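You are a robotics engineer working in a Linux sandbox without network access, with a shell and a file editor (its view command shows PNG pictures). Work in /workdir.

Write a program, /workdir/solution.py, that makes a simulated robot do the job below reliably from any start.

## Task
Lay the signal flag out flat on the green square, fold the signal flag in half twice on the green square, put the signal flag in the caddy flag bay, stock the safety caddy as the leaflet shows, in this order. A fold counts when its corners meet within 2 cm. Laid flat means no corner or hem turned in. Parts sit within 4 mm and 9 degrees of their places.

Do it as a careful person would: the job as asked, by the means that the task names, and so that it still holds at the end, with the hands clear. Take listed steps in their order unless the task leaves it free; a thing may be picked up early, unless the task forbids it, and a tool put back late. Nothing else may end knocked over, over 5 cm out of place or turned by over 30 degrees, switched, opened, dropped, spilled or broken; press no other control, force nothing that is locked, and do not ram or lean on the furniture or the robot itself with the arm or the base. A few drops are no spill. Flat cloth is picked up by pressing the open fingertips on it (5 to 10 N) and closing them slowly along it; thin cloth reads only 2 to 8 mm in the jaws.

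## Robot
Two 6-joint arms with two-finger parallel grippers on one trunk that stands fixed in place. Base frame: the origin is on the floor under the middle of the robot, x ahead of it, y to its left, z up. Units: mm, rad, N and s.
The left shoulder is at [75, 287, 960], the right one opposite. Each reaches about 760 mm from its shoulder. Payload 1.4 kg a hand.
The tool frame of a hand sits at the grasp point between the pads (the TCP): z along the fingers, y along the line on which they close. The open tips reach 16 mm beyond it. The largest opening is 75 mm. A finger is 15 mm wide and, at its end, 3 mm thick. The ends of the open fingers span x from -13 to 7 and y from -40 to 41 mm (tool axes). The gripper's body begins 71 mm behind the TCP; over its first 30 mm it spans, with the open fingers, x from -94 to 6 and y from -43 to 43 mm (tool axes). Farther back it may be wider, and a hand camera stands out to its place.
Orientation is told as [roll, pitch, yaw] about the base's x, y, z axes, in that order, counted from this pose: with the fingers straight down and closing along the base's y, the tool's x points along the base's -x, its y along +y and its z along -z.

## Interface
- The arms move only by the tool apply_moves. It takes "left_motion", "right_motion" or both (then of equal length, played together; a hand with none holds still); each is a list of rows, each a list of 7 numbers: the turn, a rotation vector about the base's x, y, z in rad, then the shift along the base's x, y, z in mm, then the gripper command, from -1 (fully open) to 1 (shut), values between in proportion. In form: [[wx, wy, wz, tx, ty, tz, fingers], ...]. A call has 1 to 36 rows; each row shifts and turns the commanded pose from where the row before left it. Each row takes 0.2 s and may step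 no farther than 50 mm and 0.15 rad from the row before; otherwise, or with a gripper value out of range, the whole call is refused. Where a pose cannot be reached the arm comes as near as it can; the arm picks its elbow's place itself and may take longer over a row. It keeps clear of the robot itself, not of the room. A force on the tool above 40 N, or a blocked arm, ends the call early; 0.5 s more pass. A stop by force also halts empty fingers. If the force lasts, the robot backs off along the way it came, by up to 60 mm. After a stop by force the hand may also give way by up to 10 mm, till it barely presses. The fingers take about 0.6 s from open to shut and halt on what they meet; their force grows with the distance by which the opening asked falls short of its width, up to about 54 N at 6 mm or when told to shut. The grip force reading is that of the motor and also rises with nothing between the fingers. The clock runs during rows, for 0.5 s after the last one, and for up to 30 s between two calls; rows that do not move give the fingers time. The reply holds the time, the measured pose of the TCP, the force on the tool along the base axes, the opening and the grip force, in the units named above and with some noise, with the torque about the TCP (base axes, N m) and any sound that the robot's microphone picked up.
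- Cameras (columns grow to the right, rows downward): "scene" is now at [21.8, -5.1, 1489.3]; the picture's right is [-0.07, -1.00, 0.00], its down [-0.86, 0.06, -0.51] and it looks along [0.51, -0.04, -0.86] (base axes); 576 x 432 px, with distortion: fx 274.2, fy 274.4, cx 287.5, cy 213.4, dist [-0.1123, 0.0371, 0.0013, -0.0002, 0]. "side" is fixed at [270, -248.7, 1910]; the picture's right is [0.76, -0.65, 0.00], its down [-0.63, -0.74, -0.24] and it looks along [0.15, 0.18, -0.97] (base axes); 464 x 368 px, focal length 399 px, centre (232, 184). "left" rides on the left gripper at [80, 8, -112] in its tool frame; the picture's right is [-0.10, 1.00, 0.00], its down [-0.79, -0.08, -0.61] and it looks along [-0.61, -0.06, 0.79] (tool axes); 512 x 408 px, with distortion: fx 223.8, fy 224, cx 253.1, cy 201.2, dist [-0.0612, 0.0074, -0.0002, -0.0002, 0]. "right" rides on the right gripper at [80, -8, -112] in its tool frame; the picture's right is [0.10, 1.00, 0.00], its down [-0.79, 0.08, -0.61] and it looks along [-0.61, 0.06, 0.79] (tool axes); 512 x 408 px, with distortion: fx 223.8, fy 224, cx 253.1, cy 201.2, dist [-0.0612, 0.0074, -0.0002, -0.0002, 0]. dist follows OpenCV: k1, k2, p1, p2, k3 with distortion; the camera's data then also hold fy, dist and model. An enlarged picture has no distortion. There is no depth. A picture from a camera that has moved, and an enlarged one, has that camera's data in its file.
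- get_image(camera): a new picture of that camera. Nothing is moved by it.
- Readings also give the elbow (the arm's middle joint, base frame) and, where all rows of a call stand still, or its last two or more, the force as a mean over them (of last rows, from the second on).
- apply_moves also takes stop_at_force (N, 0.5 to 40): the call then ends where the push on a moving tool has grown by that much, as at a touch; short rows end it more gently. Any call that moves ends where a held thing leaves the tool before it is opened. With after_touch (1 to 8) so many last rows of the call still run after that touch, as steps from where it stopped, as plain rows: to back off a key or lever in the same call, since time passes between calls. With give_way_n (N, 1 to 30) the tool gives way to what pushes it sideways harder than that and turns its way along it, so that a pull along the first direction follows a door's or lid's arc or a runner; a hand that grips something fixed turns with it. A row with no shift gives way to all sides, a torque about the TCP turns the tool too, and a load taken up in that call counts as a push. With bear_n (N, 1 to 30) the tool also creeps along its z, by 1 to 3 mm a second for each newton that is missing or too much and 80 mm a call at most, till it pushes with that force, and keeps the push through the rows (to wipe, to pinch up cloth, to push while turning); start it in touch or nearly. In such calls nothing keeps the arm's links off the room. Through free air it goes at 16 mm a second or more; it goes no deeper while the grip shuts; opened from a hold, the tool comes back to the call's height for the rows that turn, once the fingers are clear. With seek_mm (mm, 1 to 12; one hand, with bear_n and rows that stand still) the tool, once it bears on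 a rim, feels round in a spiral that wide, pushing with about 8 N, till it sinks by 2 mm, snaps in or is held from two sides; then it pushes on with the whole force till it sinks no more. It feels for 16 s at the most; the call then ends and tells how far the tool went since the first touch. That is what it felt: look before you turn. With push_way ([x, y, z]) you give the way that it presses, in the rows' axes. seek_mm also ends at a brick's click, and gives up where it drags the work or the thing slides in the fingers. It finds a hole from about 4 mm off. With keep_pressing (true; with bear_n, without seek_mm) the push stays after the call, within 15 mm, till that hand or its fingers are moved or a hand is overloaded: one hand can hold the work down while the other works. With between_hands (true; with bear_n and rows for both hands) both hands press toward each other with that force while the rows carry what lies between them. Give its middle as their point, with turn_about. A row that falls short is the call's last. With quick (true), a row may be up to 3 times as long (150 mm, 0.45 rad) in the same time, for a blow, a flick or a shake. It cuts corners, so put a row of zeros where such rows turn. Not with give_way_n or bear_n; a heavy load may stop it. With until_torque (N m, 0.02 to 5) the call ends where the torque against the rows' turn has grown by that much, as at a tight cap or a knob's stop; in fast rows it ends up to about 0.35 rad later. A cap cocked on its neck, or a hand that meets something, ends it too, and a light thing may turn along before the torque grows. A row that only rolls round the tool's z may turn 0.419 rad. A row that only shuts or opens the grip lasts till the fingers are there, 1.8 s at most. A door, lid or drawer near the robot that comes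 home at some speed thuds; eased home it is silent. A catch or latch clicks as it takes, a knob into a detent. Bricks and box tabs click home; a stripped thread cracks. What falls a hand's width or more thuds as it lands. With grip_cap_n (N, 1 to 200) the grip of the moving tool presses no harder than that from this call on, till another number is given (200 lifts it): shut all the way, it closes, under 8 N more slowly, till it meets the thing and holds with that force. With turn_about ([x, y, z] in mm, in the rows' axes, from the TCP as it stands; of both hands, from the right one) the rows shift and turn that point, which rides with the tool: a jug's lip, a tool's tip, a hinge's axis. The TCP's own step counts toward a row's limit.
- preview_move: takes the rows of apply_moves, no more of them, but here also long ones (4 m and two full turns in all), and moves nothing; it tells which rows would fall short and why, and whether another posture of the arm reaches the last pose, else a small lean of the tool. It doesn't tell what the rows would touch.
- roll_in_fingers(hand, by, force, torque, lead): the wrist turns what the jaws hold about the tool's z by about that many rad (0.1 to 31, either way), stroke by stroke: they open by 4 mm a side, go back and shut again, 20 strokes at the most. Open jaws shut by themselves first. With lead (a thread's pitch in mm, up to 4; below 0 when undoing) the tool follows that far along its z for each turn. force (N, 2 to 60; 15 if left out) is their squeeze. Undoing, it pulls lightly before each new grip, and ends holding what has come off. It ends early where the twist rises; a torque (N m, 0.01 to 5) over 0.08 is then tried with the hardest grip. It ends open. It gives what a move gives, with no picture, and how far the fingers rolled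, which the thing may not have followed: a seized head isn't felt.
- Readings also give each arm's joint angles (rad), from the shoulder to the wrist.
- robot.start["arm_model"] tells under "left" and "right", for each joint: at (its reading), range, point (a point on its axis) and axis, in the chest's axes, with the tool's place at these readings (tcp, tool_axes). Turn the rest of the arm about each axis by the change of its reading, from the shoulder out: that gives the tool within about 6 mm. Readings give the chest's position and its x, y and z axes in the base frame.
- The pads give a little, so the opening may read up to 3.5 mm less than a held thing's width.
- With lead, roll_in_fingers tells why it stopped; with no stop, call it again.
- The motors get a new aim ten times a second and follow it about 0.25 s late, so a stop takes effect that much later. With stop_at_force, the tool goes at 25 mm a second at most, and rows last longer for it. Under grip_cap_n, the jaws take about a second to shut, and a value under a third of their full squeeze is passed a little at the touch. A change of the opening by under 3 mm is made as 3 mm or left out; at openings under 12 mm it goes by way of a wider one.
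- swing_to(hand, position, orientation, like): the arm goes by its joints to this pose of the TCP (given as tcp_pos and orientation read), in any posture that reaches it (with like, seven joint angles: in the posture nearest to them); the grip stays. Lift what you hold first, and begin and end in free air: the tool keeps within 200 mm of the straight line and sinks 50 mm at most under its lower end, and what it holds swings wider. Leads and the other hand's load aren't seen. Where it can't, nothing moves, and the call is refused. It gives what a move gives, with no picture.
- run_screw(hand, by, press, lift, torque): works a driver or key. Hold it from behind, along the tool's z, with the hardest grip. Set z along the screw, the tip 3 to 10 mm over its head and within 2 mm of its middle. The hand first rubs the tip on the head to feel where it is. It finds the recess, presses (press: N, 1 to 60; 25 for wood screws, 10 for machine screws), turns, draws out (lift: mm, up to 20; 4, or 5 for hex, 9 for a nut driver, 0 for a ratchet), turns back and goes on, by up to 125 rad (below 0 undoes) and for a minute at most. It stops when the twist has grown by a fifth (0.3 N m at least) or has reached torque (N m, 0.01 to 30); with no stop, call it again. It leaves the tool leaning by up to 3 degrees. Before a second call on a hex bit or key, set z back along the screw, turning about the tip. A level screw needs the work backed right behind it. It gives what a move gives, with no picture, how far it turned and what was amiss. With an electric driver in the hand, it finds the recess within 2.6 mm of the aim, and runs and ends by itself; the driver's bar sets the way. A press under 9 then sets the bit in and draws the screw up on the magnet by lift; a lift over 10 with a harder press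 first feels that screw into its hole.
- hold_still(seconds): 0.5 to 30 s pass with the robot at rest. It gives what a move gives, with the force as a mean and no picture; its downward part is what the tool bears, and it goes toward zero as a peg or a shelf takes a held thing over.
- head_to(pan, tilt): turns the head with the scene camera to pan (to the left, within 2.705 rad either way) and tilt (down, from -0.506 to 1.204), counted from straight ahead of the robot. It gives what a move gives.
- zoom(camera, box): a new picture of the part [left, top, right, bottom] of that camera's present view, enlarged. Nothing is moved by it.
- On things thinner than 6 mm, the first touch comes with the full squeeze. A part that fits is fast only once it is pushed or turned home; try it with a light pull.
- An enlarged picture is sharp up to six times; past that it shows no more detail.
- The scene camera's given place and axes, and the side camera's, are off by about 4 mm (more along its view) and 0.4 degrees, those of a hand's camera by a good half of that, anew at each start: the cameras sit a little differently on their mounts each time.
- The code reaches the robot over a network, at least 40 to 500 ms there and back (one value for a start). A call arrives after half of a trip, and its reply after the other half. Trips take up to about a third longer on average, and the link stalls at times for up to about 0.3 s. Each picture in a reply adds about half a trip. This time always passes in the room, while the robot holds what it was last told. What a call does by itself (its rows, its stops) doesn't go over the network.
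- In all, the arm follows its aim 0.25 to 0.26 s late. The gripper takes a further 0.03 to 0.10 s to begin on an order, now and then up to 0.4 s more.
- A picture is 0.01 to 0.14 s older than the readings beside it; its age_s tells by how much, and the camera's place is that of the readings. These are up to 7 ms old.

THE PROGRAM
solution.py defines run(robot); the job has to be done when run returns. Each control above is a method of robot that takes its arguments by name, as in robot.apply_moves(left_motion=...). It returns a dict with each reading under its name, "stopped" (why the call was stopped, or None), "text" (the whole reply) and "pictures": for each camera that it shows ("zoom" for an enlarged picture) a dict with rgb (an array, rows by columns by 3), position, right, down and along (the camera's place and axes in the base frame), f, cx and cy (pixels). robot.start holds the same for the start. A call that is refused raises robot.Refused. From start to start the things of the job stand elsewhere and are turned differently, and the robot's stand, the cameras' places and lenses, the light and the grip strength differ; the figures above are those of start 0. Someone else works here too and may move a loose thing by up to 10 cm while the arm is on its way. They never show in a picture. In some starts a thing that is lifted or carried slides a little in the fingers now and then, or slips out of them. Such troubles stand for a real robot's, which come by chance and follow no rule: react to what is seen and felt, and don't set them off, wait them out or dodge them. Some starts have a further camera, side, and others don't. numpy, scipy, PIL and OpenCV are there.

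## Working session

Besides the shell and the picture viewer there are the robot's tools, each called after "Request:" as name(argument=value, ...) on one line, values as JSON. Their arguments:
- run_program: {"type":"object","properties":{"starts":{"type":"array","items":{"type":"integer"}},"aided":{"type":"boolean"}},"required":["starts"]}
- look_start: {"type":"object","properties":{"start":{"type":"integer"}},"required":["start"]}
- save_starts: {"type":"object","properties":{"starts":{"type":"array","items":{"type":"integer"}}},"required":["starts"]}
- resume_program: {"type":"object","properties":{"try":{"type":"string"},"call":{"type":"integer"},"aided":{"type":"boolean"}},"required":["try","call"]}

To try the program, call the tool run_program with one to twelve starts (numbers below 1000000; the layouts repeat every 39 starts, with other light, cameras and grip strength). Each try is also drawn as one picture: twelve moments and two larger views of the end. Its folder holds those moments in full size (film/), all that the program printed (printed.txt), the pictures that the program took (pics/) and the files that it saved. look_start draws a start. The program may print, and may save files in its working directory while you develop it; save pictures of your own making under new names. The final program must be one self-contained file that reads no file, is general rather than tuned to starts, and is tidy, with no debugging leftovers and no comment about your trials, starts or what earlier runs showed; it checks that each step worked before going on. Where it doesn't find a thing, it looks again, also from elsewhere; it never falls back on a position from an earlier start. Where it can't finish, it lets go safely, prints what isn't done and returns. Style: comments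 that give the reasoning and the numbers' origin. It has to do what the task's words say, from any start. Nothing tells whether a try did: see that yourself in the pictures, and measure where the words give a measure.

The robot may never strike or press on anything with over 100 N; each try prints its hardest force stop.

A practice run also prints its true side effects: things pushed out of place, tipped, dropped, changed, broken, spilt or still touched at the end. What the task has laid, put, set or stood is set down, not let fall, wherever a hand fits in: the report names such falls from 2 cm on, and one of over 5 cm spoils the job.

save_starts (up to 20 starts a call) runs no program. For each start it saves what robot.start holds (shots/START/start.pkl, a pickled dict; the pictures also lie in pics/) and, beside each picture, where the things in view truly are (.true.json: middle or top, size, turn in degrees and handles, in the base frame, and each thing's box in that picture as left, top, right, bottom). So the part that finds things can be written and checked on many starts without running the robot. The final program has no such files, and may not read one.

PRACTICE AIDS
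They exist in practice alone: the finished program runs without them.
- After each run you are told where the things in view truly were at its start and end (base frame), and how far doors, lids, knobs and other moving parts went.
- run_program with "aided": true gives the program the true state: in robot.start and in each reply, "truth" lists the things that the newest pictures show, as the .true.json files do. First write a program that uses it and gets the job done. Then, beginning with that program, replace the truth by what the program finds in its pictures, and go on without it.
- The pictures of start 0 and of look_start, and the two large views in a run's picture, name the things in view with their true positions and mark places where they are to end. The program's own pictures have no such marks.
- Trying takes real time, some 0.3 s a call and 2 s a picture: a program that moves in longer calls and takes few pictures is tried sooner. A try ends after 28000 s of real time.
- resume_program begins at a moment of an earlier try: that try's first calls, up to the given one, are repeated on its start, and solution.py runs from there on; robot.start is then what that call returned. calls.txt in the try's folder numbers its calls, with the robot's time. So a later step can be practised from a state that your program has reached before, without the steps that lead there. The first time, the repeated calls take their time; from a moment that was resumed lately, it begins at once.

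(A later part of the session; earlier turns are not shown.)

View /workdir/v/m.png

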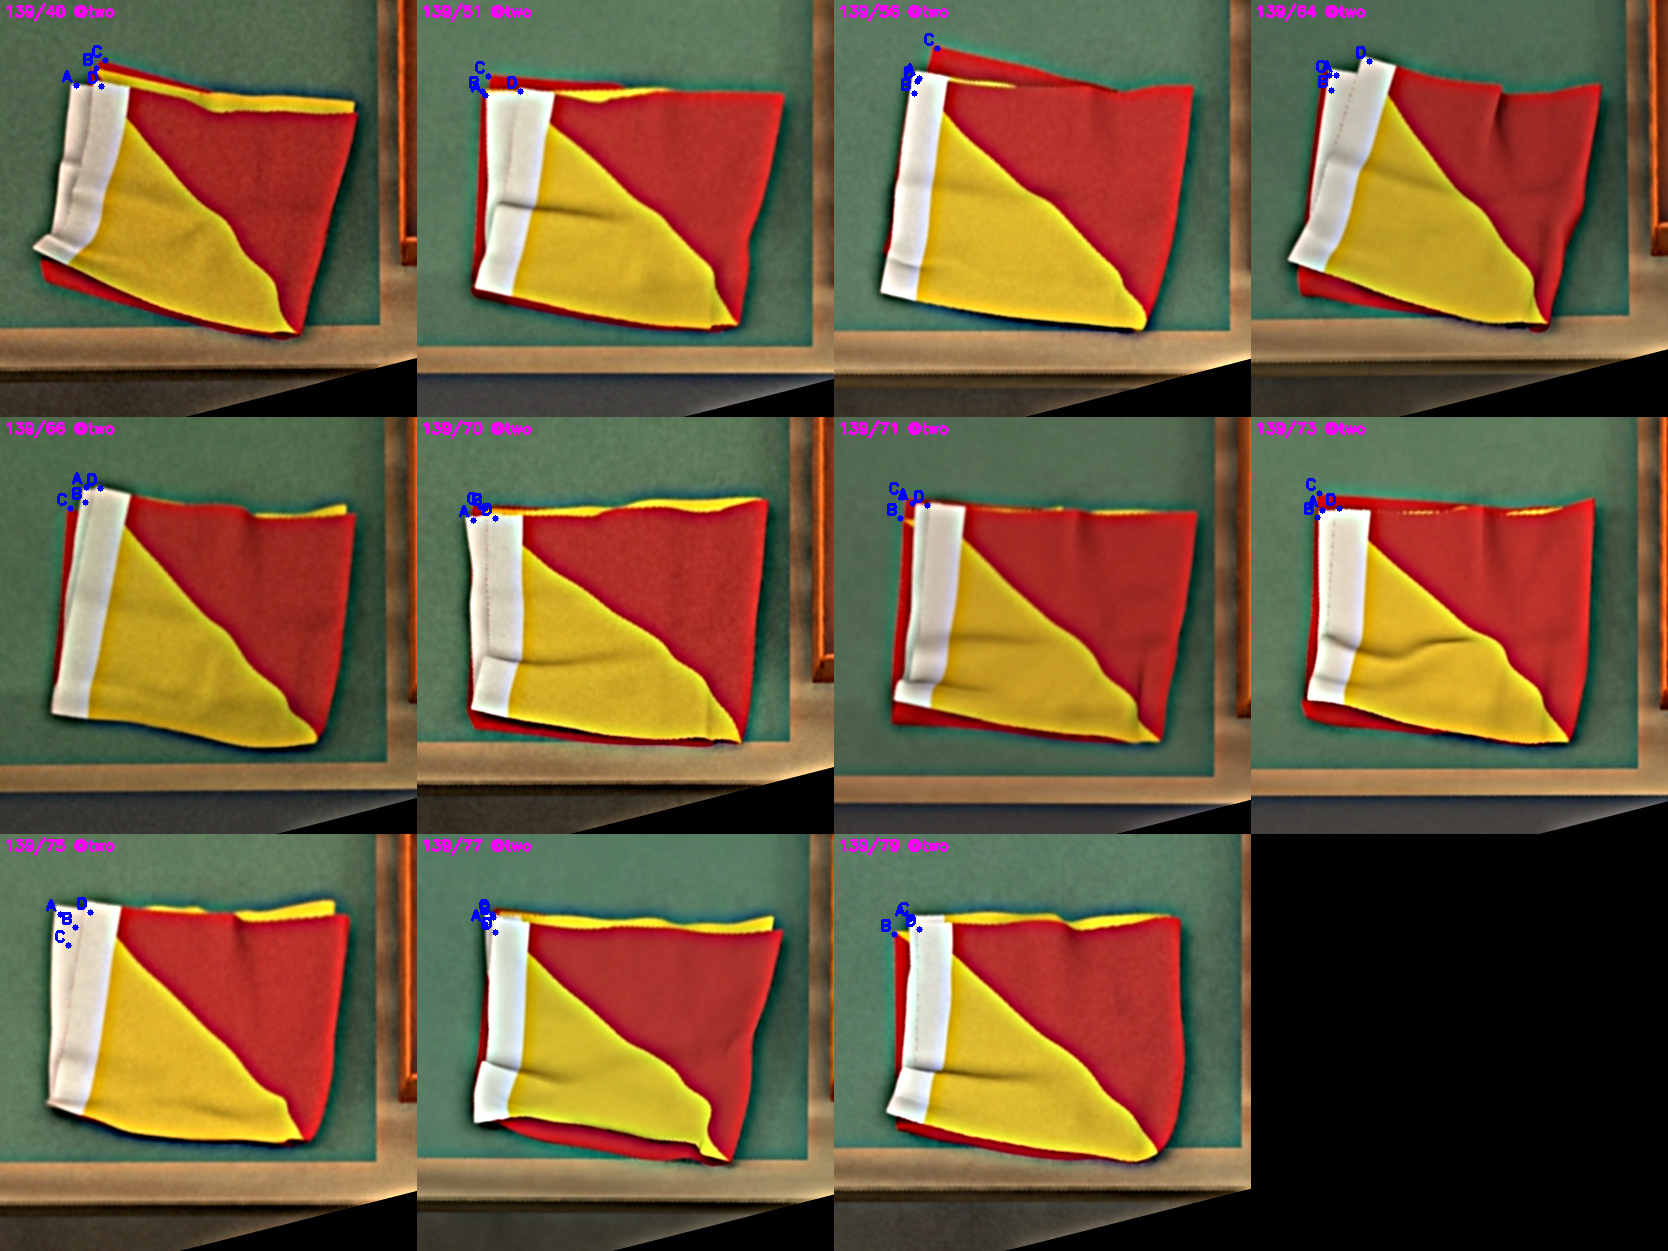

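```bash
cd /workdir && wc -l src/*.py && cat src/50_cloth.py
```

```text
    42 src/00_head.py
   294 src/10_geometry.py
   331 src/20_arm.py
   194 src/30_bench.py
   130 src/40_flag.py
   460 src/50_cloth.py
   165 src/60_parts.py
   609 src/70_stock.py
    57 src/80_run.py
  2282 total
# ---------------------------------------------------------------------------
# Handling the flag
# ---------------------------------------------------------------------------
NEAREST_TIP = 260.0      # nearer than this, a spun hand's camera meets the robot's own deck
HOLDS_CLOTH = 0.7        # empty jaws read 0.0; two layers about 1.8
STILL = np.zeros(3)


def pressing(force):
    return {"bear_n": force, "push_way": [0, 0, -1]}


def lower(hands, opening, heights):
    """Bring fingertips over their spots, {arm: (xy, axes)}, and down by stages. Each stage
    steers out what the joints' friction left of the one before."""
    for arm, (xy, R) in hands.items():
        arm.travel(tcp_for(at_height(xy, 60), R), R, opening)
    follow({arm: [(tcp_for(at_height(xy, heights[0] + 10), R), R)] for arm, (xy, R) in hands.items()},
           step=25, rest=2)
    for height in heights:
        ease({arm: at_height(xy, height) - arm.tip for arm, (xy, _) in hands.items()}, 3)


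def press(hands, opening, force):
    lower(hands, opening, (10, -2))
    ease(dict.fromkeys(hands, STILL), 3, **pressing(force))
    LOG("down", *[x for a, (xy, R) in hands.items() for x in (a.tip - at_height(xy, 0), a.force)])


def unload(arms):
    """Rise off the bench. Pressing has moved the command, so it is taken up anew in free air."""
    ease(dict.fromkeys(arms, 22 * UP), 5)
    for arm in arms:
        arm.resume_from_reading()


def pinch(hands, opening, force):
    """Gather the cloth between pressing fingertips into a ridge, grip it and lift it a little.
    The ridge stands up in the last 19 mm; shutting these at once keeps it from slipping out."""
    for harder in (0, 2, 4):
        press(hands, opening, force + harder)
        ease(dict.fromkeys(hands, STILL), round((opening - 19) / 4), opening=19, rest=2,
             **pressing(force + harder))
        ease(dict.fromkeys(hands, STILL), 1, opening=0, rest=0)
        unload(hands)
        LOG("pinched", *[a.gap for a in hands])
        hands = {arm: spot for arm, spot in hands.items() if arm.gap < HOLDS_CLOTH}
        if not hands:
            return
    raise Failed("the flag could not be pinched up")


def carry(ways, step=8.0):
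    """Take held cloth along {arm: [(fingertip place, axes), ...]} and check that it came along."""
    follow({arm: [arm.leaned(tcp_for(tip, R), R, slack=0.08) for tip, R in way] for arm, way in ways.items()},
           step=step)
    LOG("carried", *[x for a in ways for x in (a.tip, a.gap)])
    return all(arm.gap >= HOLDS_CLOTH for arm in ways)


def upright_pose(arm, xy, R):
    """The TCP's pose with the fingertips on the bench, leaning no more than a firm arm needs."""
    return arm.leaned(tcp_for(at_height(xy, 0), R), R, slack=0.14)


def glide(ways, force):
    """Slide pressing fingertips along {arm: [(xy, axes), ...]}, a place a row."""
    plans = {}
    for arm, way in ways.items():
        z = (arm.aimed[0] + arm.aimed[1] @ TIP_IN_TOOL)[2]
        poses = [arm.calibration.reading(*arm.leaned(tcp_for(np.r_[xy, z], R), R, slack=0.14)) for xy, R in way]
        plans[arm] = poses, [arm.opening] * len(poses)
    why = play(plans, **pressing(force))
    LOG("glided", *[x for arm, way in ways.items() for x in (arm.tip - at_height(way[-1][0], 0), arm.force)])
    return why


class Tow:
    """The flag dragged from one pose to another, on an arc, by one pressing fingertip.

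    The bench's friction acts as at a radius r round the middle of the cloth's weight. On an arc of
    radius R it has no moment about a point r * r / R outside the middle, so the cloth does not
    twist under a fingertip there. A lead along the way keeps it trailing straight."""

    def __init__(self, flag, start, goal):
        self.flag, self.start, self.angle = flag, start, wrap(goal[2] - start[2])
        self.chord = placed(goal, flag.middle) - placed(start, flag.middle)
        way = heading(self.chord) - self.angle / 2 - start[2]
        offset = flag.radius ** 2 * 2 * math.sin(self.angle / 2) / max(length(self.chord), 1.0)
        # Cloth buckles when over about 100 mm of it are pushed ahead of the fingertip.
        to_edge = min(np.array(FLAG) / 2 / (np.abs(toward(way)) + 1e-9))
        lead = np.clip(to_edge - 105, 50, 70) if flag.flat else 50.0
        self.contact = flag.middle + lead * toward(way) - offset * toward(way + math.pi / 2)
        self.run = 8 * length(self.tip(0.125) - self.tip(0))

    def pose(self, share):
        yaw, turns = self.start[2] + share * self.angle, self.angle / (2 * math.pi)
        run = share * length(self.chord) * np.sinc(share * turns) / np.sinc(turns)
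        middle = (placed(self.start, self.flag.middle)
                  + run * toward(heading(self.chord) + (share - 1) * self.angle / 2))
        return np.r_[middle - placed(np.array([0, 0, yaw]), self.flag.middle), yaw]

    def tip(self, share):
        return placed(self.pose(share), self.contact)


class Hold:
    """Pressing fingertips on points of the flag, {arm: own xy}, that slide it about."""

    FORCE = 4.0
    YAWS = {"left": -0.35, "right": 0.45}     # the hands' cameras then stand away from each other

    def __init__(self, pose, contacts, opening=0):
        self.pose, self.contacts = pose, {arm: np.array(own, float) for arm, own in contacts.items()}
        self.yaws = {arm: self.YAWS[arm.side] - pose[2] for arm in contacts}
        self.trim = 0.0
        press({arm: (xy, upright_pose(arm, xy, R)[1]) for arm, (xy, R) in self.hands(pose).items()}, opening, self.FORCE)
        self.offset = self.excess()

    def line(self):
        """Unit vectors, in the flag's axes, that point away from the other fingertip."""
        middle = np.mean(list(self.contacts.values()), axis=0)
        return {arm: unit(own - middle) for arm, own in self.contacts.items()}

    def excess(self):
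        """How much farther apart the fingertips are than their points of the flag."""
        return sum((local(self.pose, arm.tip) - self.contacts[arm]) @ out for arm, out in self.line().items())

    def hands(self, pose):
        return {arm: (placed(pose, self.contacts[arm] + out * self.trim / 2), tool_axes(pose[2] + self.yaws[arm]))
                for arm, out in self.line().items()}

    def reaches(self, pose):
        """Whether the hands get there without leaning by over 42 degrees."""
        poses = {arm: upright_pose(arm, *spot) for arm, spot in self.hands(pose).items()}
        return all(-R[2, 2] > math.cos(math.radians(42)) and arm.slack(p, R) >= 0.14 for arm, (p, R) in poses.items())

    def slide(self, goal, wider=0.0):
        """Take the flag to a pose while the fingertips draw apart by some mm. The joints' friction
        would let their distance stray by up to 10 mm, so it is steered every 12 rows."""
        start, before, after = self.pose, self.hands(self.pose), self.hands(goal)
        goal = np.r_[goal[:2], start[2] + wrap(goal[2] - start[2])]
        count = max(math.ceil(max(length(after[arm][0] - before[arm][0]) for arm in before) / 3.5),
                    math.ceil(abs(wider) / 2.5), 3)
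        for part in np.array_split(np.arange(1, count + 1), math.ceil(count / 12)):
            correction, rows = -0.8 * (self.excess() - self.offset), []
            for k in part:
                for arm, out in self.line().items():
                    self.contacts[arm] += out * wider / 2 / count
                self.trim += correction / len(part)
                self.pose = start + (goal - start) * k / count
                rows.append(self.hands(self.pose))
            glide({arm: [row[arm] for row in rows] for arm in self.contacts}, self.FORCE)
            LOG("spacing", self.excess() - self.offset, self.trim)

    def wait(self, rows):
        ease(dict.fromkeys(self.contacts, STILL), rows, **pressing(self.FORCE))

    def release(self):
        unload(list(self.contacts))


class FlagWork:
    """Flattens, folds and stows the flag. The left hand works alone unless said otherwise."""

    def __init__(self, bench):
        self.bench, self.left, self.right = bench, bench.left, bench.right
        self.seen = None         # the flag as the last step left it

    def on_square(self, x, y, yaw=0.0):
        return np.r_[placed(self.bench.square, (x, y)), self.bench.square[2] + yaw]

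    def views(self):
        """Wide pictures of the flag's side of the bench, each from another turn of the head."""
        self.bench.park(self.left)
        self.bench.park(self.right)
        for pan, tilt in ((0.25, 1.0), (-0.1, 1.0), (0.6, 0.9)):
            self.bench.face(pan, tilt)
            yield self.bench.overview()

    def look(self):
        for wide in self.views():
            rough = spot_flag(wide, self.on_square(-260, -340)[:2], self.on_square(480, 620)[:2])
            if rough is not None:
                view = self.bench.close_up(at_height(placed(rough, box_corners(FLAG, 30)), 0))
                flag = Spread(view, rough)
                DEV_spread(self.bench, view, flag)
                if flag.seen:
                    return flag
        raise Failed("the flag was not found")

    def look_folded(self):
        corners = placed(self.bench.square, box_corners(SQUARE, 8))
        for _ in self.views():
            view = self.bench.close_up(at_height(corners, 0))
            folded = Folded(view, corners.min(0), corners.max(0))
            DEV_folded(self.bench, view, folded)
            if folded.seen:
                return folded
        raise Failed("the folded flag was not found")

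    # ----- towing -----------------------------------------------------------
    def trespass(self, tow):
        """By how many mm in all a tow breaks its bounds: the fingertip on the cloth, clear of the
        flap's roll and in easy reach; the cloth on the bench, clear of caddy and leaflet."""
        flag, (x, y) = tow.flag, tow.contact
        excess = [abs(x) - 125, y - HOIST + 30, HOIST - y - flag.reach(np.clip(x, -130, 130)) + 45]
        hull = box_corners(FLAG)
        hull[2:, 1] = HOIST - flag.reach(-130), HOIST - flag.reach(130)
        for share in (0.25, 0.5, 0.75):
            x, y = local(self.bench.square, placed(tow.pose(share), hull)).T
            excess += [BENCH_FRONT - 70 - x.min(), x.max() - 340, -222 - y.min(), y.max() - BENCH_LEFT]
        for share in (0, 0.5, 1):
            tip = tow.tip(share)
            excess += [NEAREST_TIP - tip[0], length(tip - ARM_BASE["left"][:2]) - 570]
        return np.maximum(excess, 0).sum()

    def next_tow(self, flag, goals):
        """The shortest tow to one of the goals, or else the first of two by way of another pose."""
        def cost(*tows):
            return sum(100 + tow.run + 20 * self.trespass(tow) for tow in tows)

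        direct = min((Tow(flag, flag.pose, goal) for goal in goals), key=cost)
        if self.trespass(direct) == 0:
            return direct
        goal, ticks = direct.pose(1), np.r_[-180:181:45.0, -20, 20]
        stops = [np.r_[(flag.pose[:2] + goal[:2]) / 2 + (x, y), flag.pose[2] + share * direct.angle]
                 for x in ticks for y in ticks for share in (0, 0.5, 1)]
        plans = [(direct,)] + [(Tow(flag, flag.pose, stop), Tow(flag, stop, goal)) for stop in stops]
        return min(plans, key=lambda tows: cost(*tows))[0]

    def tow(self, tow):
        arm = self.left
        shares = np.linspace(0, 1, math.ceil(max(tow.run / 3.5, abs(tow.angle) / 0.05)) + 1)
        tips = [tow.tip(share) for share in shares]
        yaw = np.mean([arm.azimuth(tip) for tip in tips]) - tow.angle / 2
        axes = [tool_axes(yaw + share * tow.angle) for share in shares]
        LOG("tow", tow.contact, tips[0], tips[-1], tow.pose(1) * [1, 1, 57.3], self.trespass(tow))
        press({arm: (tips[0], upright_pose(arm, tips[0], axes[0])[1])}, 0, 3)
        glide({arm: list(zip(tips, axes))[1:]}, 3)
        unload([arm])

    def bring(self, flag, goals, within_mm, within_degrees):
        """Tow the flag until it lies at one of the goals."""
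        for _ in range(6):
            if any(length(goal[:2] - flag.pose[:2]) < within_mm
                   and abs(wrap(goal[2] - flag.pose[2])) < math.radians(within_degrees) for goal in goals):
                return flag
            self.tow(self.next_tow(flag, goals))
            flag = self.look()
        raise Failed("the flag could not be drawn into place")

    # ----- laying it flat ---------------------------------------------------
    def drop_flap(self, flag, push_to):
        """Push the flag over the bench's front edge until the flap falls open, and draw it back."""
        corner, yaw = flag.flap_corner, math.radians(-104)

        def at_edge(inside):
            """The pose with the flap's corner so far inside the edge."""
            return self.on_square(BENCH_FRONT + inside - placed(np.array([0, 0, yaw]), corner)[0], -33, yaw)

        flag = self.bring(flag, [at_edge(148)], 25, 8)
        DEV_mark(self, "edge")
        hold = Hold(flag.pose, {self.left: (0, corner[1] - 38)})
        hold.slide(at_edge(110))
        hold.release()
        flag = self.look()
        y = min(corner[1] + 75, HOIST - 30)
        hold = Hold(flag.pose, {self.left: (-120, y), self.right: (120, y)})
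        hold.slide(at_edge(66), wider=-8)
        hold.slide(at_edge(push_to))
        hold.wait(6)
        side = local(self.bench.square, hold.pose)[1]
        hold.slide(self.on_square(-170, side, -math.pi / 2))
        goals = [self.on_square(x, side, -math.pi / 2) for x in range(0, -170, -10)]
        hold.slide(next(filter(hold.reaches, goals), goals[-1]))
        hold.release()

    def nudge(self, start, end):
        """Slide a pressing fingertip from one spot to another."""
        arm = self.left
        R = tool_axes(arm.azimuth((start + end) / 2))
        press({arm: (start, upright_pose(arm, start, R)[1])}, 0, 3)
        glide({arm: [(xy, R) for xy in np.linspace(start, end, math.ceil(length(end - start) / 3.5) + 1)[1:]]}, 3)
        unload([arm])

    def lay_flat(self):
        flag = self.look()
        for push_to in (38, 15, 0):
            if not flag.flat:
                self.drop_flap(flag, push_to)
                flag = self.look()
                DEV_mark(self, "dropped")
        if not flag.flat:
            raise Failed("the flag would not lie flat")
        # Within the square, it goes toward where both hands reach it best.
        self.seen = self.bring(flag, [self.on_square(np.clip(430 - self.bench.square[0], -8, 10), 8)], 11, 3)

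    # ----- folding ----------------------------------------------------------
    def fold_lengthwise(self, flag):
        """Both hands pinch the long middle line at its ends and lift it, so that the halves hang
        side by side. Drawn toward the robot as they sink, these lie down one on the other.
        Tells whether both grips held."""
        yaw, fly = flag.pose[2], HOIST - flag.reach(0) + 18
        # The second fold moves the upper fly corner outward by about 15 mm. Pinching the fly a
        # little beyond its middle leaves that corner short by half as much beforehand.
        spots = {self.left: placed(flag.pose, (np.mean(flag.sides(HOIST - BAND - 12)), HOIST - 18)),
                 self.right: placed(flag.pose, (np.mean(flag.sides(fly)) + V['fly'], fly))}
        hands = {arm: (xy, arm.level_axes([xy], yaw)) for arm, xy in spots.items()}
        LOG("spots", *spots.values())
        pinch(hands, 44, 7)
        # The crease ends as near as the deck and the square allow. The hems touch down on the
        # shallow part of the way, which turns them outward and not under.
        end = max(325, self.bench.square[0] - 160) - min(xy[0] for xy in spots.values())
        far = end + 235
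        # Forward, height, and how far the fingers lean (share of 32 degrees) to lay the crease over.
        way = np.array([(0, 80, 0), (0.4 * far, 145, 0.3), (far, 152, 0.7), (far - 20, 135, 0.8),
                        (end + 90, 88, 1), (end + 40, 50, 1), (end, 10, 1)])
        axis = np.r_[toward(yaw - math.pi / 2), 0] * math.radians(32)
        ways = {arm: [(at_height(xy + forward * toward(yaw), height), turn(lean * axis) @ R)
                      for forward, height, lean in way] for arm, (xy, R) in hands.items()}
        held = carry({arm: way[:3] for arm, way in ways.items()})
        if held:
            held = carry({arm: way[3:] for arm, way in ways.items()})
        if not held:
            carry({arm: [(at_height(arm.tip, 12), arm.aimed[1])] for arm in hands})
        ease(dict.fromkeys(hands, 5 * UP), 4, opening=22 if held else 50)
        ease(dict.fromkeys(hands, np.r_[-20 * held * toward(yaw), 60]), 6)
        return held

    def spread_out(self):
        """Draw the long edges apart again after the flag has sunk together along its middle."""
        for side in (-1, 1):
            heap = self.look_folded()
            ends = dict(zip((self.right, self.left), heap.span(1, 0, width=100) + (45, -45)))
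            spans = {arm: heap.span(0, y) for arm, y in ends.items()}
            hold = {arm: (spans[arm][max(side, 0)] - side * 22, y) for arm, y in ends.items()}
            run = FLAG[0] + 20 - min(np.ptp(span) for span in spans.values())
            if side < 0:
                run = min(run, min(placed(heap.pose, own)[0] for own in hold.values()) - NEAREST_TIP)
            LOG("spread_out", side, spans.values(), run)
            if run > 30:
                hold = Hold(heap.pose, hold)
                goals = [np.r_[placed(heap.pose, (side * far, 0)), heap.pose[2]] for far in np.arange(run, 0, -10)]
                hold.slide(next(filter(hold.reaches, goals), goals[-1]))
                hold.release()

    def fold_across(self, strip):
        """The strip is lifted by its middle and laid down doubled, as in the first fold.
        Tells whether the grip held."""
        arm, (hoist, fly) = self.left, strip.corners()
        # The fold runs square to the line between the corners that are to meet. The hoist half
        # goes round the outside of it, which takes 12 mm more cloth.
        line = np.r_[(hoist + fly) / 2, heading(hoist - fly) - math.pi / 2 + V['skew']]
        spot = local(strip.pose, placed(line, (-70, 0)))
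        near, far = strip.span(0, spot[1], width=60) - local(strip.pose, line[:2])[0]
        start, middle = placed(line, [(near + 15, V['bias']), ((near + far) / 2 + V['far'], V['bias'])])
        R = tool_axes(line[2])
        LOG("spots", start, middle, hoist, fly)
        # Only beside the crease does a pinch raise both layers. The ridge runs right across and
        # stays standing, so it can be taken again in its middle, from where the strip hangs square.
        pinch({arm: (start, R)}, 72, 6)
        carry({arm: [(at_height(start, 32), R)]})
        ease({arm: STILL}, 6, opening=72)
        middle, R = DEV_ridge(self.bench, arm, middle, line[2])
        arm.go(tcp_for(at_height(middle, 32), R), R, step=8)
        arm.shift(at_height(middle, 8) - arm.tip, step=6, rest=1)
        ease({arm: at_height(middle, -2) - arm.tip}, 3)
        ease({arm: STILL}, 3, **pressing(5))
        LOG("redown", arm.tip - at_height(middle, 0))
        ease({arm: STILL}, 10, opening=19, rest=1, **pressing(5))
        ease({arm: STILL}, 1, opening=0, rest=0)
        unload([arm])
        # A long shallow drag draws the under half out straight. It ends where the right hand
        # can reach the fold, with room for a finger between fold and caddy.
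        x, square = max(-95, 300 - self.bench.square[0]), tool_axes(self.bench.square[2])
        way = [(at_height(self.on_square(x, y), height), square) for y, height in (
            (100, 190), (200, 190), (160, 160), (100, 140), (20, 115), (-60, 80), (-110, 50), (-140, 20))]
        held = carry({arm: [(at_height(middle, 180), R)]}, step=10)
        DEV_truth(self.bench, "hang")
        held = held and carry({arm: way[:2]}, step=20) and carry({arm: way[2:]}, step=10)
        held = held and DEV_rehang(self, arm, x, square)
        ease({arm: STILL}, 4, opening=30)
        ease({arm: np.array([0, -10, 70])}, 6)
        return held

    def square_up(self, packet):
        """Push in the layer that sticks out at the far edge, beside the loose corners."""
        corner = local(packet.pose, packet.corners()[0])
        self.nudge(*placed(packet.pose, [corner + (14, -V['side']), corner + (-V['depth'], -V['side'])]))

    def stow(self, packet):
        """The right hand takes all four layers at the last fold: one finger pins them while the
        other sweeps the fold up against it. The packet then trails over the wall into the bay."""
        arm, bench, opening = self.right, self.bench, 56
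        bench.find_caddy()
        x, left = packet.span(0, 0, width=100).mean(), toward(packet.pose[2] + math.pi / 2)
        pin = placed(packet.pose, (x, packet.span(1, x)[0] + 32))
        spot = pin - left * (opening / 2 + 1.5)
        R = arm.level_axes([spot, pin], heading(left))
        lower({arm: (spot, R)}, opening, (25, 12, 0))
        ease({arm: STILL}, 3, **pressing(6))
        ease({arm: np.r_[left * (opening - 19) / 2, 0]}, 10, opening=19, rest=2, **pressing(6))
        ease({arm: np.r_[left * 7, 0]}, 1, opening=0, rest=0)
        unload([arm])
        # Along the bay's middle line, from its left wall: y and height.
        way = [(at_height(placed(bench.caddy, (BAY_MIDDLE[0], y)), height), tool_axes(bench.caddy[2]))
               for y, height in ((150, 58), (112, 62), (40, 55), (-30, 40), (-76, 20))]
        if carry({arm: [(at_height(pin - 10 * left, 45), R)]}):
            carry({arm: way})
        ease({arm: STILL}, 4, opening=22)
        ease({arm: 70 * UP}, 7)

    def in_bay(self):
        """Whether the bay shows cloth, and none is left beside the caddy or over its wall."""
        bench = self.bench
        bench.park(self.right)
        bench.find_caddy()
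        corners = placed(bench.caddy, box_corners((BAY[0] + 60, 400)) + (BAY_MIDDLE[0], 80))
        view = bench.close_up(at_height(corners, 20))
        DEV_bay(bench, view)
        plan = Plan(view, corners.min(0), corners.max(0), RIM, 2.0)
        cloth, own = ndimage.binary_opening(plan.mask(RED, YELLOW), iterations=2), local(bench.caddy, plan.xy)
        inside, outside = (4 * (cloth & where).sum() for where in (within(own, BAY, 0, BAY_MIDDLE), own[..., 1] > CADDY[1] / 2 + 4))
        LOG("bay", inside, outside)
        return inside > 8000 and outside < 600

    # ----- the steps, each checked and tried again --------------------------
    def fold_once(self):
        for attempt in range(3):
            if attempt:
                self.spread_out()
                self.lay_flat()
            DEV_mark(self, "flat")
            if self.fold_lengthwise(self.seen):
                break
        else:
            raise Failed("the flag kept slipping from the fingers")
        self.seen = self.look_folded()
        DEV_mark(self, "one")
        if not self.seen.measures(STRIP):
            raise Failed("the first fold came out askew")

    def fold_again(self):
        for _ in range(3):
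            self.fold_across(self.seen)
            self.seen = self.look_folded()
            DEV_mark(self, "two")
            if self.seen.size[1] < STRIP[1] - 90:     # else it slipped early and is still a strip
                break
        if not self.seen.measures(PACKET):
            raise Failed("the second fold came out askew")

    def put_away(self):
        for _ in range(3):
            self.stow(self.seen)
            if self.in_bay():
                return
            self.seen = self.look_folded()
        raise Failed("the flag would not go into the bay")
```

```bash
cd /workdir && cat src/00_head.py src/40_flag.py src/80_run.py && cat dev/e139.py dev/e137.py tools/b.sh
```

```text
"""Flatten and fold the signal flag, stow it, and stock the safety caddy."""
import copy
import functools
import math

import cv2
import numpy as np
from scipy import ndimage
from scipy.optimize import least_squares
from scipy.spatial.transform import Rotation

# ---------------------------------------------------------------------------
# The things of the job. Lengths are in mm and were measured in enlarged
# pictures. Where the things stand is always found anew.
# ---------------------------------------------------------------------------
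TABLE = 740.0                    # height of the bench top
SQUARE = (360.0, 440.0)          # green square: depth, width
BENCH_FRONT, BENCH_LEFT = -190.0, 570.0   # the bench's edges, from the middle of the square
FLAG = (305.0, 381.0)            # along the hoist, and from hoist to fly
BAND = 22.0                      # width of the white band at the hoist
# The caddy's own x points from the flag bay to the foam, its y to the left.
CADDY = (320.0, 234.0)
RIM, FOAM, FLOOR = 40.0, 34.0, 4.0   # heights over the bench
BAY_MIDDLE, BAY = (-63.0, 0.0), (184.0, 224.0)
FOAM_MIDDLE, FOAM_SIZE = (95.0, 0.0), (122.0, 224.0)
HOLES = {                        # x, y, radius; who goes where is the leaflet's "from above"
    "signal horn": (122.2, 80.0, 24.5),
    "flashlight": (122.2, 18.0, 18.5),
    "spare plug tube": (122.2, -36.1, 14.5),
    "shear pin tube": (122.2, -86.1, 12.5),
    "large bung": (63.2, 83.0, 21.5),
    "medium bung": (63.2, 24.0, 16.5),
    "small bung": (63.2, -26.1, 11.5),
    "patch tub": (63.2, -82.1, 20.0),
}
UP = np.array([0.0, 0.0, 1.0])


class Failed(Exception):
    """A step did not work and cannot be mended."""


# ---------------------------------------------------------------------------
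# Seeing the flag
# ---------------------------------------------------------------------------
# The flag's own x runs along the hoist, from its yellow to its red end; its y points to the
# hoist. Its origin is where its middle would be if it lay flat.
HOIST = FLAG[1] / 2
BACKGROUND = [WOOD, GREEN]
STRIP, PACKET = (140, 375), (138, 167)      # its size after each fold; the folds' loops take some cloth


def hoist_outline(pose):
    """The edges of the flag's hoist end, which lies flat whatever the fly does."""
    def edge(a, b, inner, outer):
        return straight_edge(*at_height(placed(pose, [a, b]), 0), inner, outer, count=40)

    x, inner, end = FLAG[0] / 2, HOIST - BAND, HOIST - 200
    return (edge((x, HOIST), (-x, HOIST), [PALE], BACKGROUND)
            + edge((-x, inner), (x - 30, inner), [PALE], [YELLOW])
            + edge((-x, inner), (-x, end), [YELLOW], BACKGROUND)
            + edge((x, end), (x, inner - 20), [RED], BACKGROUND))


def spot_flag(view, low, high):
    """The flag's rough pose, from its white band with the yellow beside it; None if not there."""
    plan = Plan(view, low, high, 0, 5.0)

    def box(size, y):
        return lambda own: 1.0 * within(own + (0, HOIST - 60), size, 0, (0, y))

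    def side(own, margin):
        own = own + (0, HOIST - 60)
        return 1.0 * within(own, (FLAG[0] + 2 * margin, 140), 0, (0, HOIST - 70 + margin))

    def yellow(own):
        x, y = np.moveaxis(own + (0, HOIST - 60), -1, 0)
        return side(own, 0) * (y < HOIST - BAND) * np.sign(y / FLAG[1] - x / FLAG[0])

    # The pattern is centred 60 mm inside the hoist, which keeps it small.
    pose, score = plan.best_match(
        [(plan.mask(PALE), lambda own: 2 * box((FLAG[0], BAND), HOIST - BAND / 2)(own)),
         (plan.mask(YELLOW), yellow),
         (plan.mask(*BACKGROUND), lambda own: 0.5 * side(own, 15) - 1.5 * side(own, 0))],
        np.radians(np.arange(-180, 180, 4)), 185)
    return np.r_[placed(pose, (0, 60 - HOIST)), pose[2]] if score > 22000 else None


def cloth_mask(classes, *more):
    """The largest patch of flag colours. Red and yellow blur to orange where they meet."""
    mask = ndimage.binary_closing(np.isin(classes, (RED, YELLOW, *more)), iterations=3)
    labels, count = ndimage.label(ndimage.binary_opening(ndimage.binary_fill_holes(mask), iterations=2))
    return (labels == 1 + np.bincount(labels.ravel(), minlength=2)[1:].argmax()) & (count > 0)


class Spread:
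    """The unfolded flag in a picture: its pose, and how far the cloth reaches from the hoist.
    Where that is less than the flag's length, the rest lies turned over on it as a flap."""

    def __init__(self, view, rough):
        fit = Fit(lambda pose: [(view, hoist_outline(pose))], rough, [15, 15, 0.07], reaches=(20, 12, 7))
        self.pose, self.seen = fit.x, (np.abs(fit.miss) < 4).sum() > 70
        self.xs, self.ys = np.arange(-190.0, 191, 2), np.arange(HOIST - BAND - 5, -HOIST - 45, -2)
        own = np.stack(np.meshgrid(self.xs, self.ys, indexing="ij"), -1)
        classes = sample(view.classes, view.project(at_height(placed(self.pose, own), 0)), smooth=False)
        self.mask = cloth_mask(np.pad(classes, ((0, 0), (6, 0)), mode="edge"))[:, 6:]
        self.reaches = BAND + 4 + 2.0 * self.mask.sum(1)

        self.shortfall = FLAG[1] - min(self.reach(x) for x in range(-130, 131, 20))   # depth of the flap
        inside = np.abs(self.xs) < 125
        slope, middle = np.polyfit(self.xs[inside], HOIST - self.reaches[inside], 1)
        out = unit([slope, -1.0])

        def laid_back(points):
            return points - 2 * np.maximum((points - (0, middle)) @ out, 0)[:, None] * out

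        self.flap_corner = max(laid_back(box_corners(FLAG)[2:]), key=lambda corner: corner[1])
        # The middle of the cloth's weight, and its mean distance from there.
        grid = laid_back(np.stack(np.meshgrid(*[np.linspace(-0.49, 0.49, 50)] * 2), -1).reshape(-1, 2) * FLAG)
        self.middle = grid.mean(0)
        self.radius = np.linalg.norm(grid - self.middle, axis=1).mean()

    def reach(self, x):
        return float(np.median(self.reaches[np.abs(self.xs - x) < 9]))

    def sides(self, y):
        """Own x of the two long edges at own y."""
        rows = self.mask[:, np.abs(self.ys - y) < 9].mean(1) > 0.5
        return (self.xs[rows][0] - 1, self.xs[rows][-1] + 1) if rows.any() else (0.0, 0.0)

    @property
    def flat(self):
        # Waves take up to 30 mm of the length; a corner that turns in takes more than 45.
        return self.shortfall <= 45


class Folded:
    """The folded flag on the square: a rectangle that lies roughly square to the bench.
    Its pose has x pointing away from the robot; size is its depth and width."""

    def __init__(self, view, low, high, height=3.0):
        plan = Plan(view, low, high, height, 1.5)
        self.classes, self.xy = plan.classes, plan.xy
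        self.mask = cloth_mask(plan.classes, PALE)
        self.seen = self.mask.sum() * 1.5 ** 2 > 0.15 * np.prod(FLAG)
        if not self.seen:
            return
        points = plan.xy[self.mask]
        # Taken four times, the directions of a rectangle's sides all agree.
        slope = [ndimage.gaussian_filter(1.0 * self.mask, 4, order=order) for order in ((1, 0), (0, 1))]
        yaw = np.angle(((slope[0] + 1j * slope[1]) ** 4).sum()) / 4
        self.pose = np.r_[points.mean(0), yaw]
        self.points = local(self.pose, points)
        self.size = np.array([np.ptp(self.span(0, 0)), np.ptp(self.span(1, 0))])

    def span(self, axis, at, width=24):
        """From where to where the cloth runs along one of its own axes, at a place on the other."""
        near = self.points[np.abs(self.points[:, 1 - axis] - at) < width / 2, axis]
        return np.percentile(near, [1, 99]) + np.array([-1, 1]) * 0.01 * np.ptp(near)

    def measures(self, size):
        """Whether it has this size, which scatters by 10 mm. Layers that lie askew add to it."""
        return bool(np.all(np.abs(self.size - size) < 35))

    def corners(self):
        """Its two far corners, the left one first."""
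        found = []
        for side, pick in ((1, 1), (-1, 0)):
            y = self.span(1, 0, width=100)[pick]
            x = self.span(0, y - side * 28, width=36)[1]
            found.append(placed(self.pose, (x, self.span(1, x - 30, width=36)[pick])))
        return found


# ---------------------------------------------------------------------------
# The job
# ---------------------------------------------------------------------------
# Where each hand sights the bench to learn its errors: x and y from the middle of the square
# (left) or the caddy (right), height, spin. They span the postures that it is going to work in.
LEFT_STATIONS = [(30, -220, 200, 0), (-40, -330, 150, 0), (60, -150, 130, -0.3), (-60, -100, 230, 0),
                 (-110, -200, 150, 0.6), (-110, 130, 160, -0.7), (-100, 0, 220, 0),
                 (-60, 300, 170, -1.2), (0, 250, 150, 0.9)]
RIGHT_STATIONS = [(-60, -60, 260, 0), (40, -100, 220, 0.6), (-100, 0, 170, -0.6), (60, 30, 170, 0),
                  (-60, 200, 170, 0), (-120, 120, 150, 0.5), (20, 0, 130, 0)]


def get_ready(bench):
    """Find square and caddy, and let each hand learn its errors."""
    bench.park(bench.left)
    bench.park(bench.right)
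    bench.survey()
    for arm, frame, stations in ((bench.left, bench.square, LEFT_STATIONS),
                                 (bench.right, bench.caddy, RIGHT_STATIONS)):
        bench.calibrate(arm, [(placed(frame, (x, y)), height, spin) for x, y, height, spin in stations])
        bench.park(arm)


def clear_hands(bench):
    """Lower whatever a hand still holds until it rests, let go, and take the hands aside."""
    arms = bench.left, bench.right
    for arm in arms:
        arm.aim = arm.read      # a refused call leaves the command where it was
        if arm.opening == 0 and arm.gap >= HOLDS_CLOTH:
            arm.shift(min(TABLE + 10 - arm.tip[2], 0) * UP, step=5, stop_at_force=10)
            arm.fingers(min(arm.gap + 20, FULL_GAP))
    for arm in arms:
        bench.park(arm)


def run(robot):
    bench = Bench(robot)
    flag, stock = FlagWork(bench), Stock(bench)
    steps = [("look over the bench", functools.partial(get_ready, bench)),
             ("lay the flag flat", flag.lay_flat),
             ("fold the flag once", flag.fold_once),
             ("fold the flag again", flag.fold_again),
             ("put the flag in its bay", flag.put_away)]
    steps += [(f"put the {name} in", functools.partial(stock.stock, name)) for name in SHAPES]
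    for index, (_, step) in enumerate(steps):
        try:
            step()
            DEV_mark(flag, steps[index][0])
        except Exception as trouble:     # whatever it was, the hands must still let go safely
            DEV_trouble(trouble)
            print(f"Stopped: {trouble}. Not done: " + "; ".join(name for name, _ in steps[index:]) + ".")
            break
    else:
        print("The flag is folded and stowed, and the caddy is stocked.")
    clear_hands(bench)
def DEV_ridge(b,arm,middle,yaw):
    DEV_truth(b,'ridge'); c,t=_tc(b)
    if t is None: return middle,tool_axes(yaw)
    o=local(np.r_[middle,yaw],c[:,:2]); dx=(o[0,0]+o[3,0]-o[1,0]-o[2,0])/2; dy=o[:,1].mean()*2
    turn_=-(0.9*dx+4.0)/376; shift=(dy+8)/2*0.9; LOG('RIDGE dx dy',dx,dy,'turn',turn_*57.3,'shift',shift)
    return middle+shift*toward(yaw+math.pi/2),tool_axes(yaw+turn_)
def DEV_rehang(w,arm,x,square):
    b=w.bench; P=lambda y,h:(at_height(w.on_square(x,y),h),square)
    DEV_near(b,arm,'laid1'); carry({arm:[P(-148,10)]},step=5); ease({arm:at_height(arm.tip,8)-arm.tip},2)
    ease({arm:STILL},2,opening=14,rest=1); z=arm.tip[2]; ease({arm:V['rise']*UP},6); ease({arm:(z+V['rise']-arm.tip[2])*UP},2,rest=0); LOG('rose',z-740,arm.tip[2]-z)
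    ease({arm:STILL},1,opening=0,rest=1); LOG('gap',arm.gap); e=V['rise']
    if not carry({arm:[P(-120,100),P(-40,160),P(60,190+e),P(190,190+e)]},step=16): return False
    DEV_near(b,arm,'hang2')
    return carry({arm:[P(y,h) for y,h in ((150,160+e),(90,138+.8*e),(10,113+.6*e),(-70,80+.4*e),(-110-.6*e,50),(-140-e,20))]},step=11)
def run(robot):
    n=start_number(robot); r=Counted(robot); LOG('start',n)
    V.update(fly=4,bias=6,skew=0.010,far=[10,20][n%2],rise=[22,32][n//2%2],limit=245,seconds=1560); LOG(V)
    try:
        b=Bench(r); get_ready(b); w=FlagWork(b); w.lay_flat(); mark(b,'flat')
        if time.time()-T0>880: return
        if not w.fold_lengthwise(w.seen): LOG('FAILED slip'); return
        w.seen=w.look_folded(); mark(b,'one'); w.fold_across(w.seen); w.look_folded(); mark(b,'two')
    except SystemExit: LOG('LIMIT')
    except Failed as e: LOG('FAILED',e)
_run=run
def run(robot):
    n=start_number(robot); r=Counted(robot); LOG('start',n)
    V.update(fly=4,bias=6,skew=-0.006,far=[-3,12][n%2],shake='xzy'[n//2%3],limit=620); LOG(V)
    try: _run(r); r.get_image(camera='scene')
    except SystemExit: LOG('LIMIT')
#!/bin/bash
# build a development solution: modules + the given experiment
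cd /workdir; cat src/[0-8]*.py dev/devhead.py "$@" > solution.py; python3 -m py_compile solution.py
```

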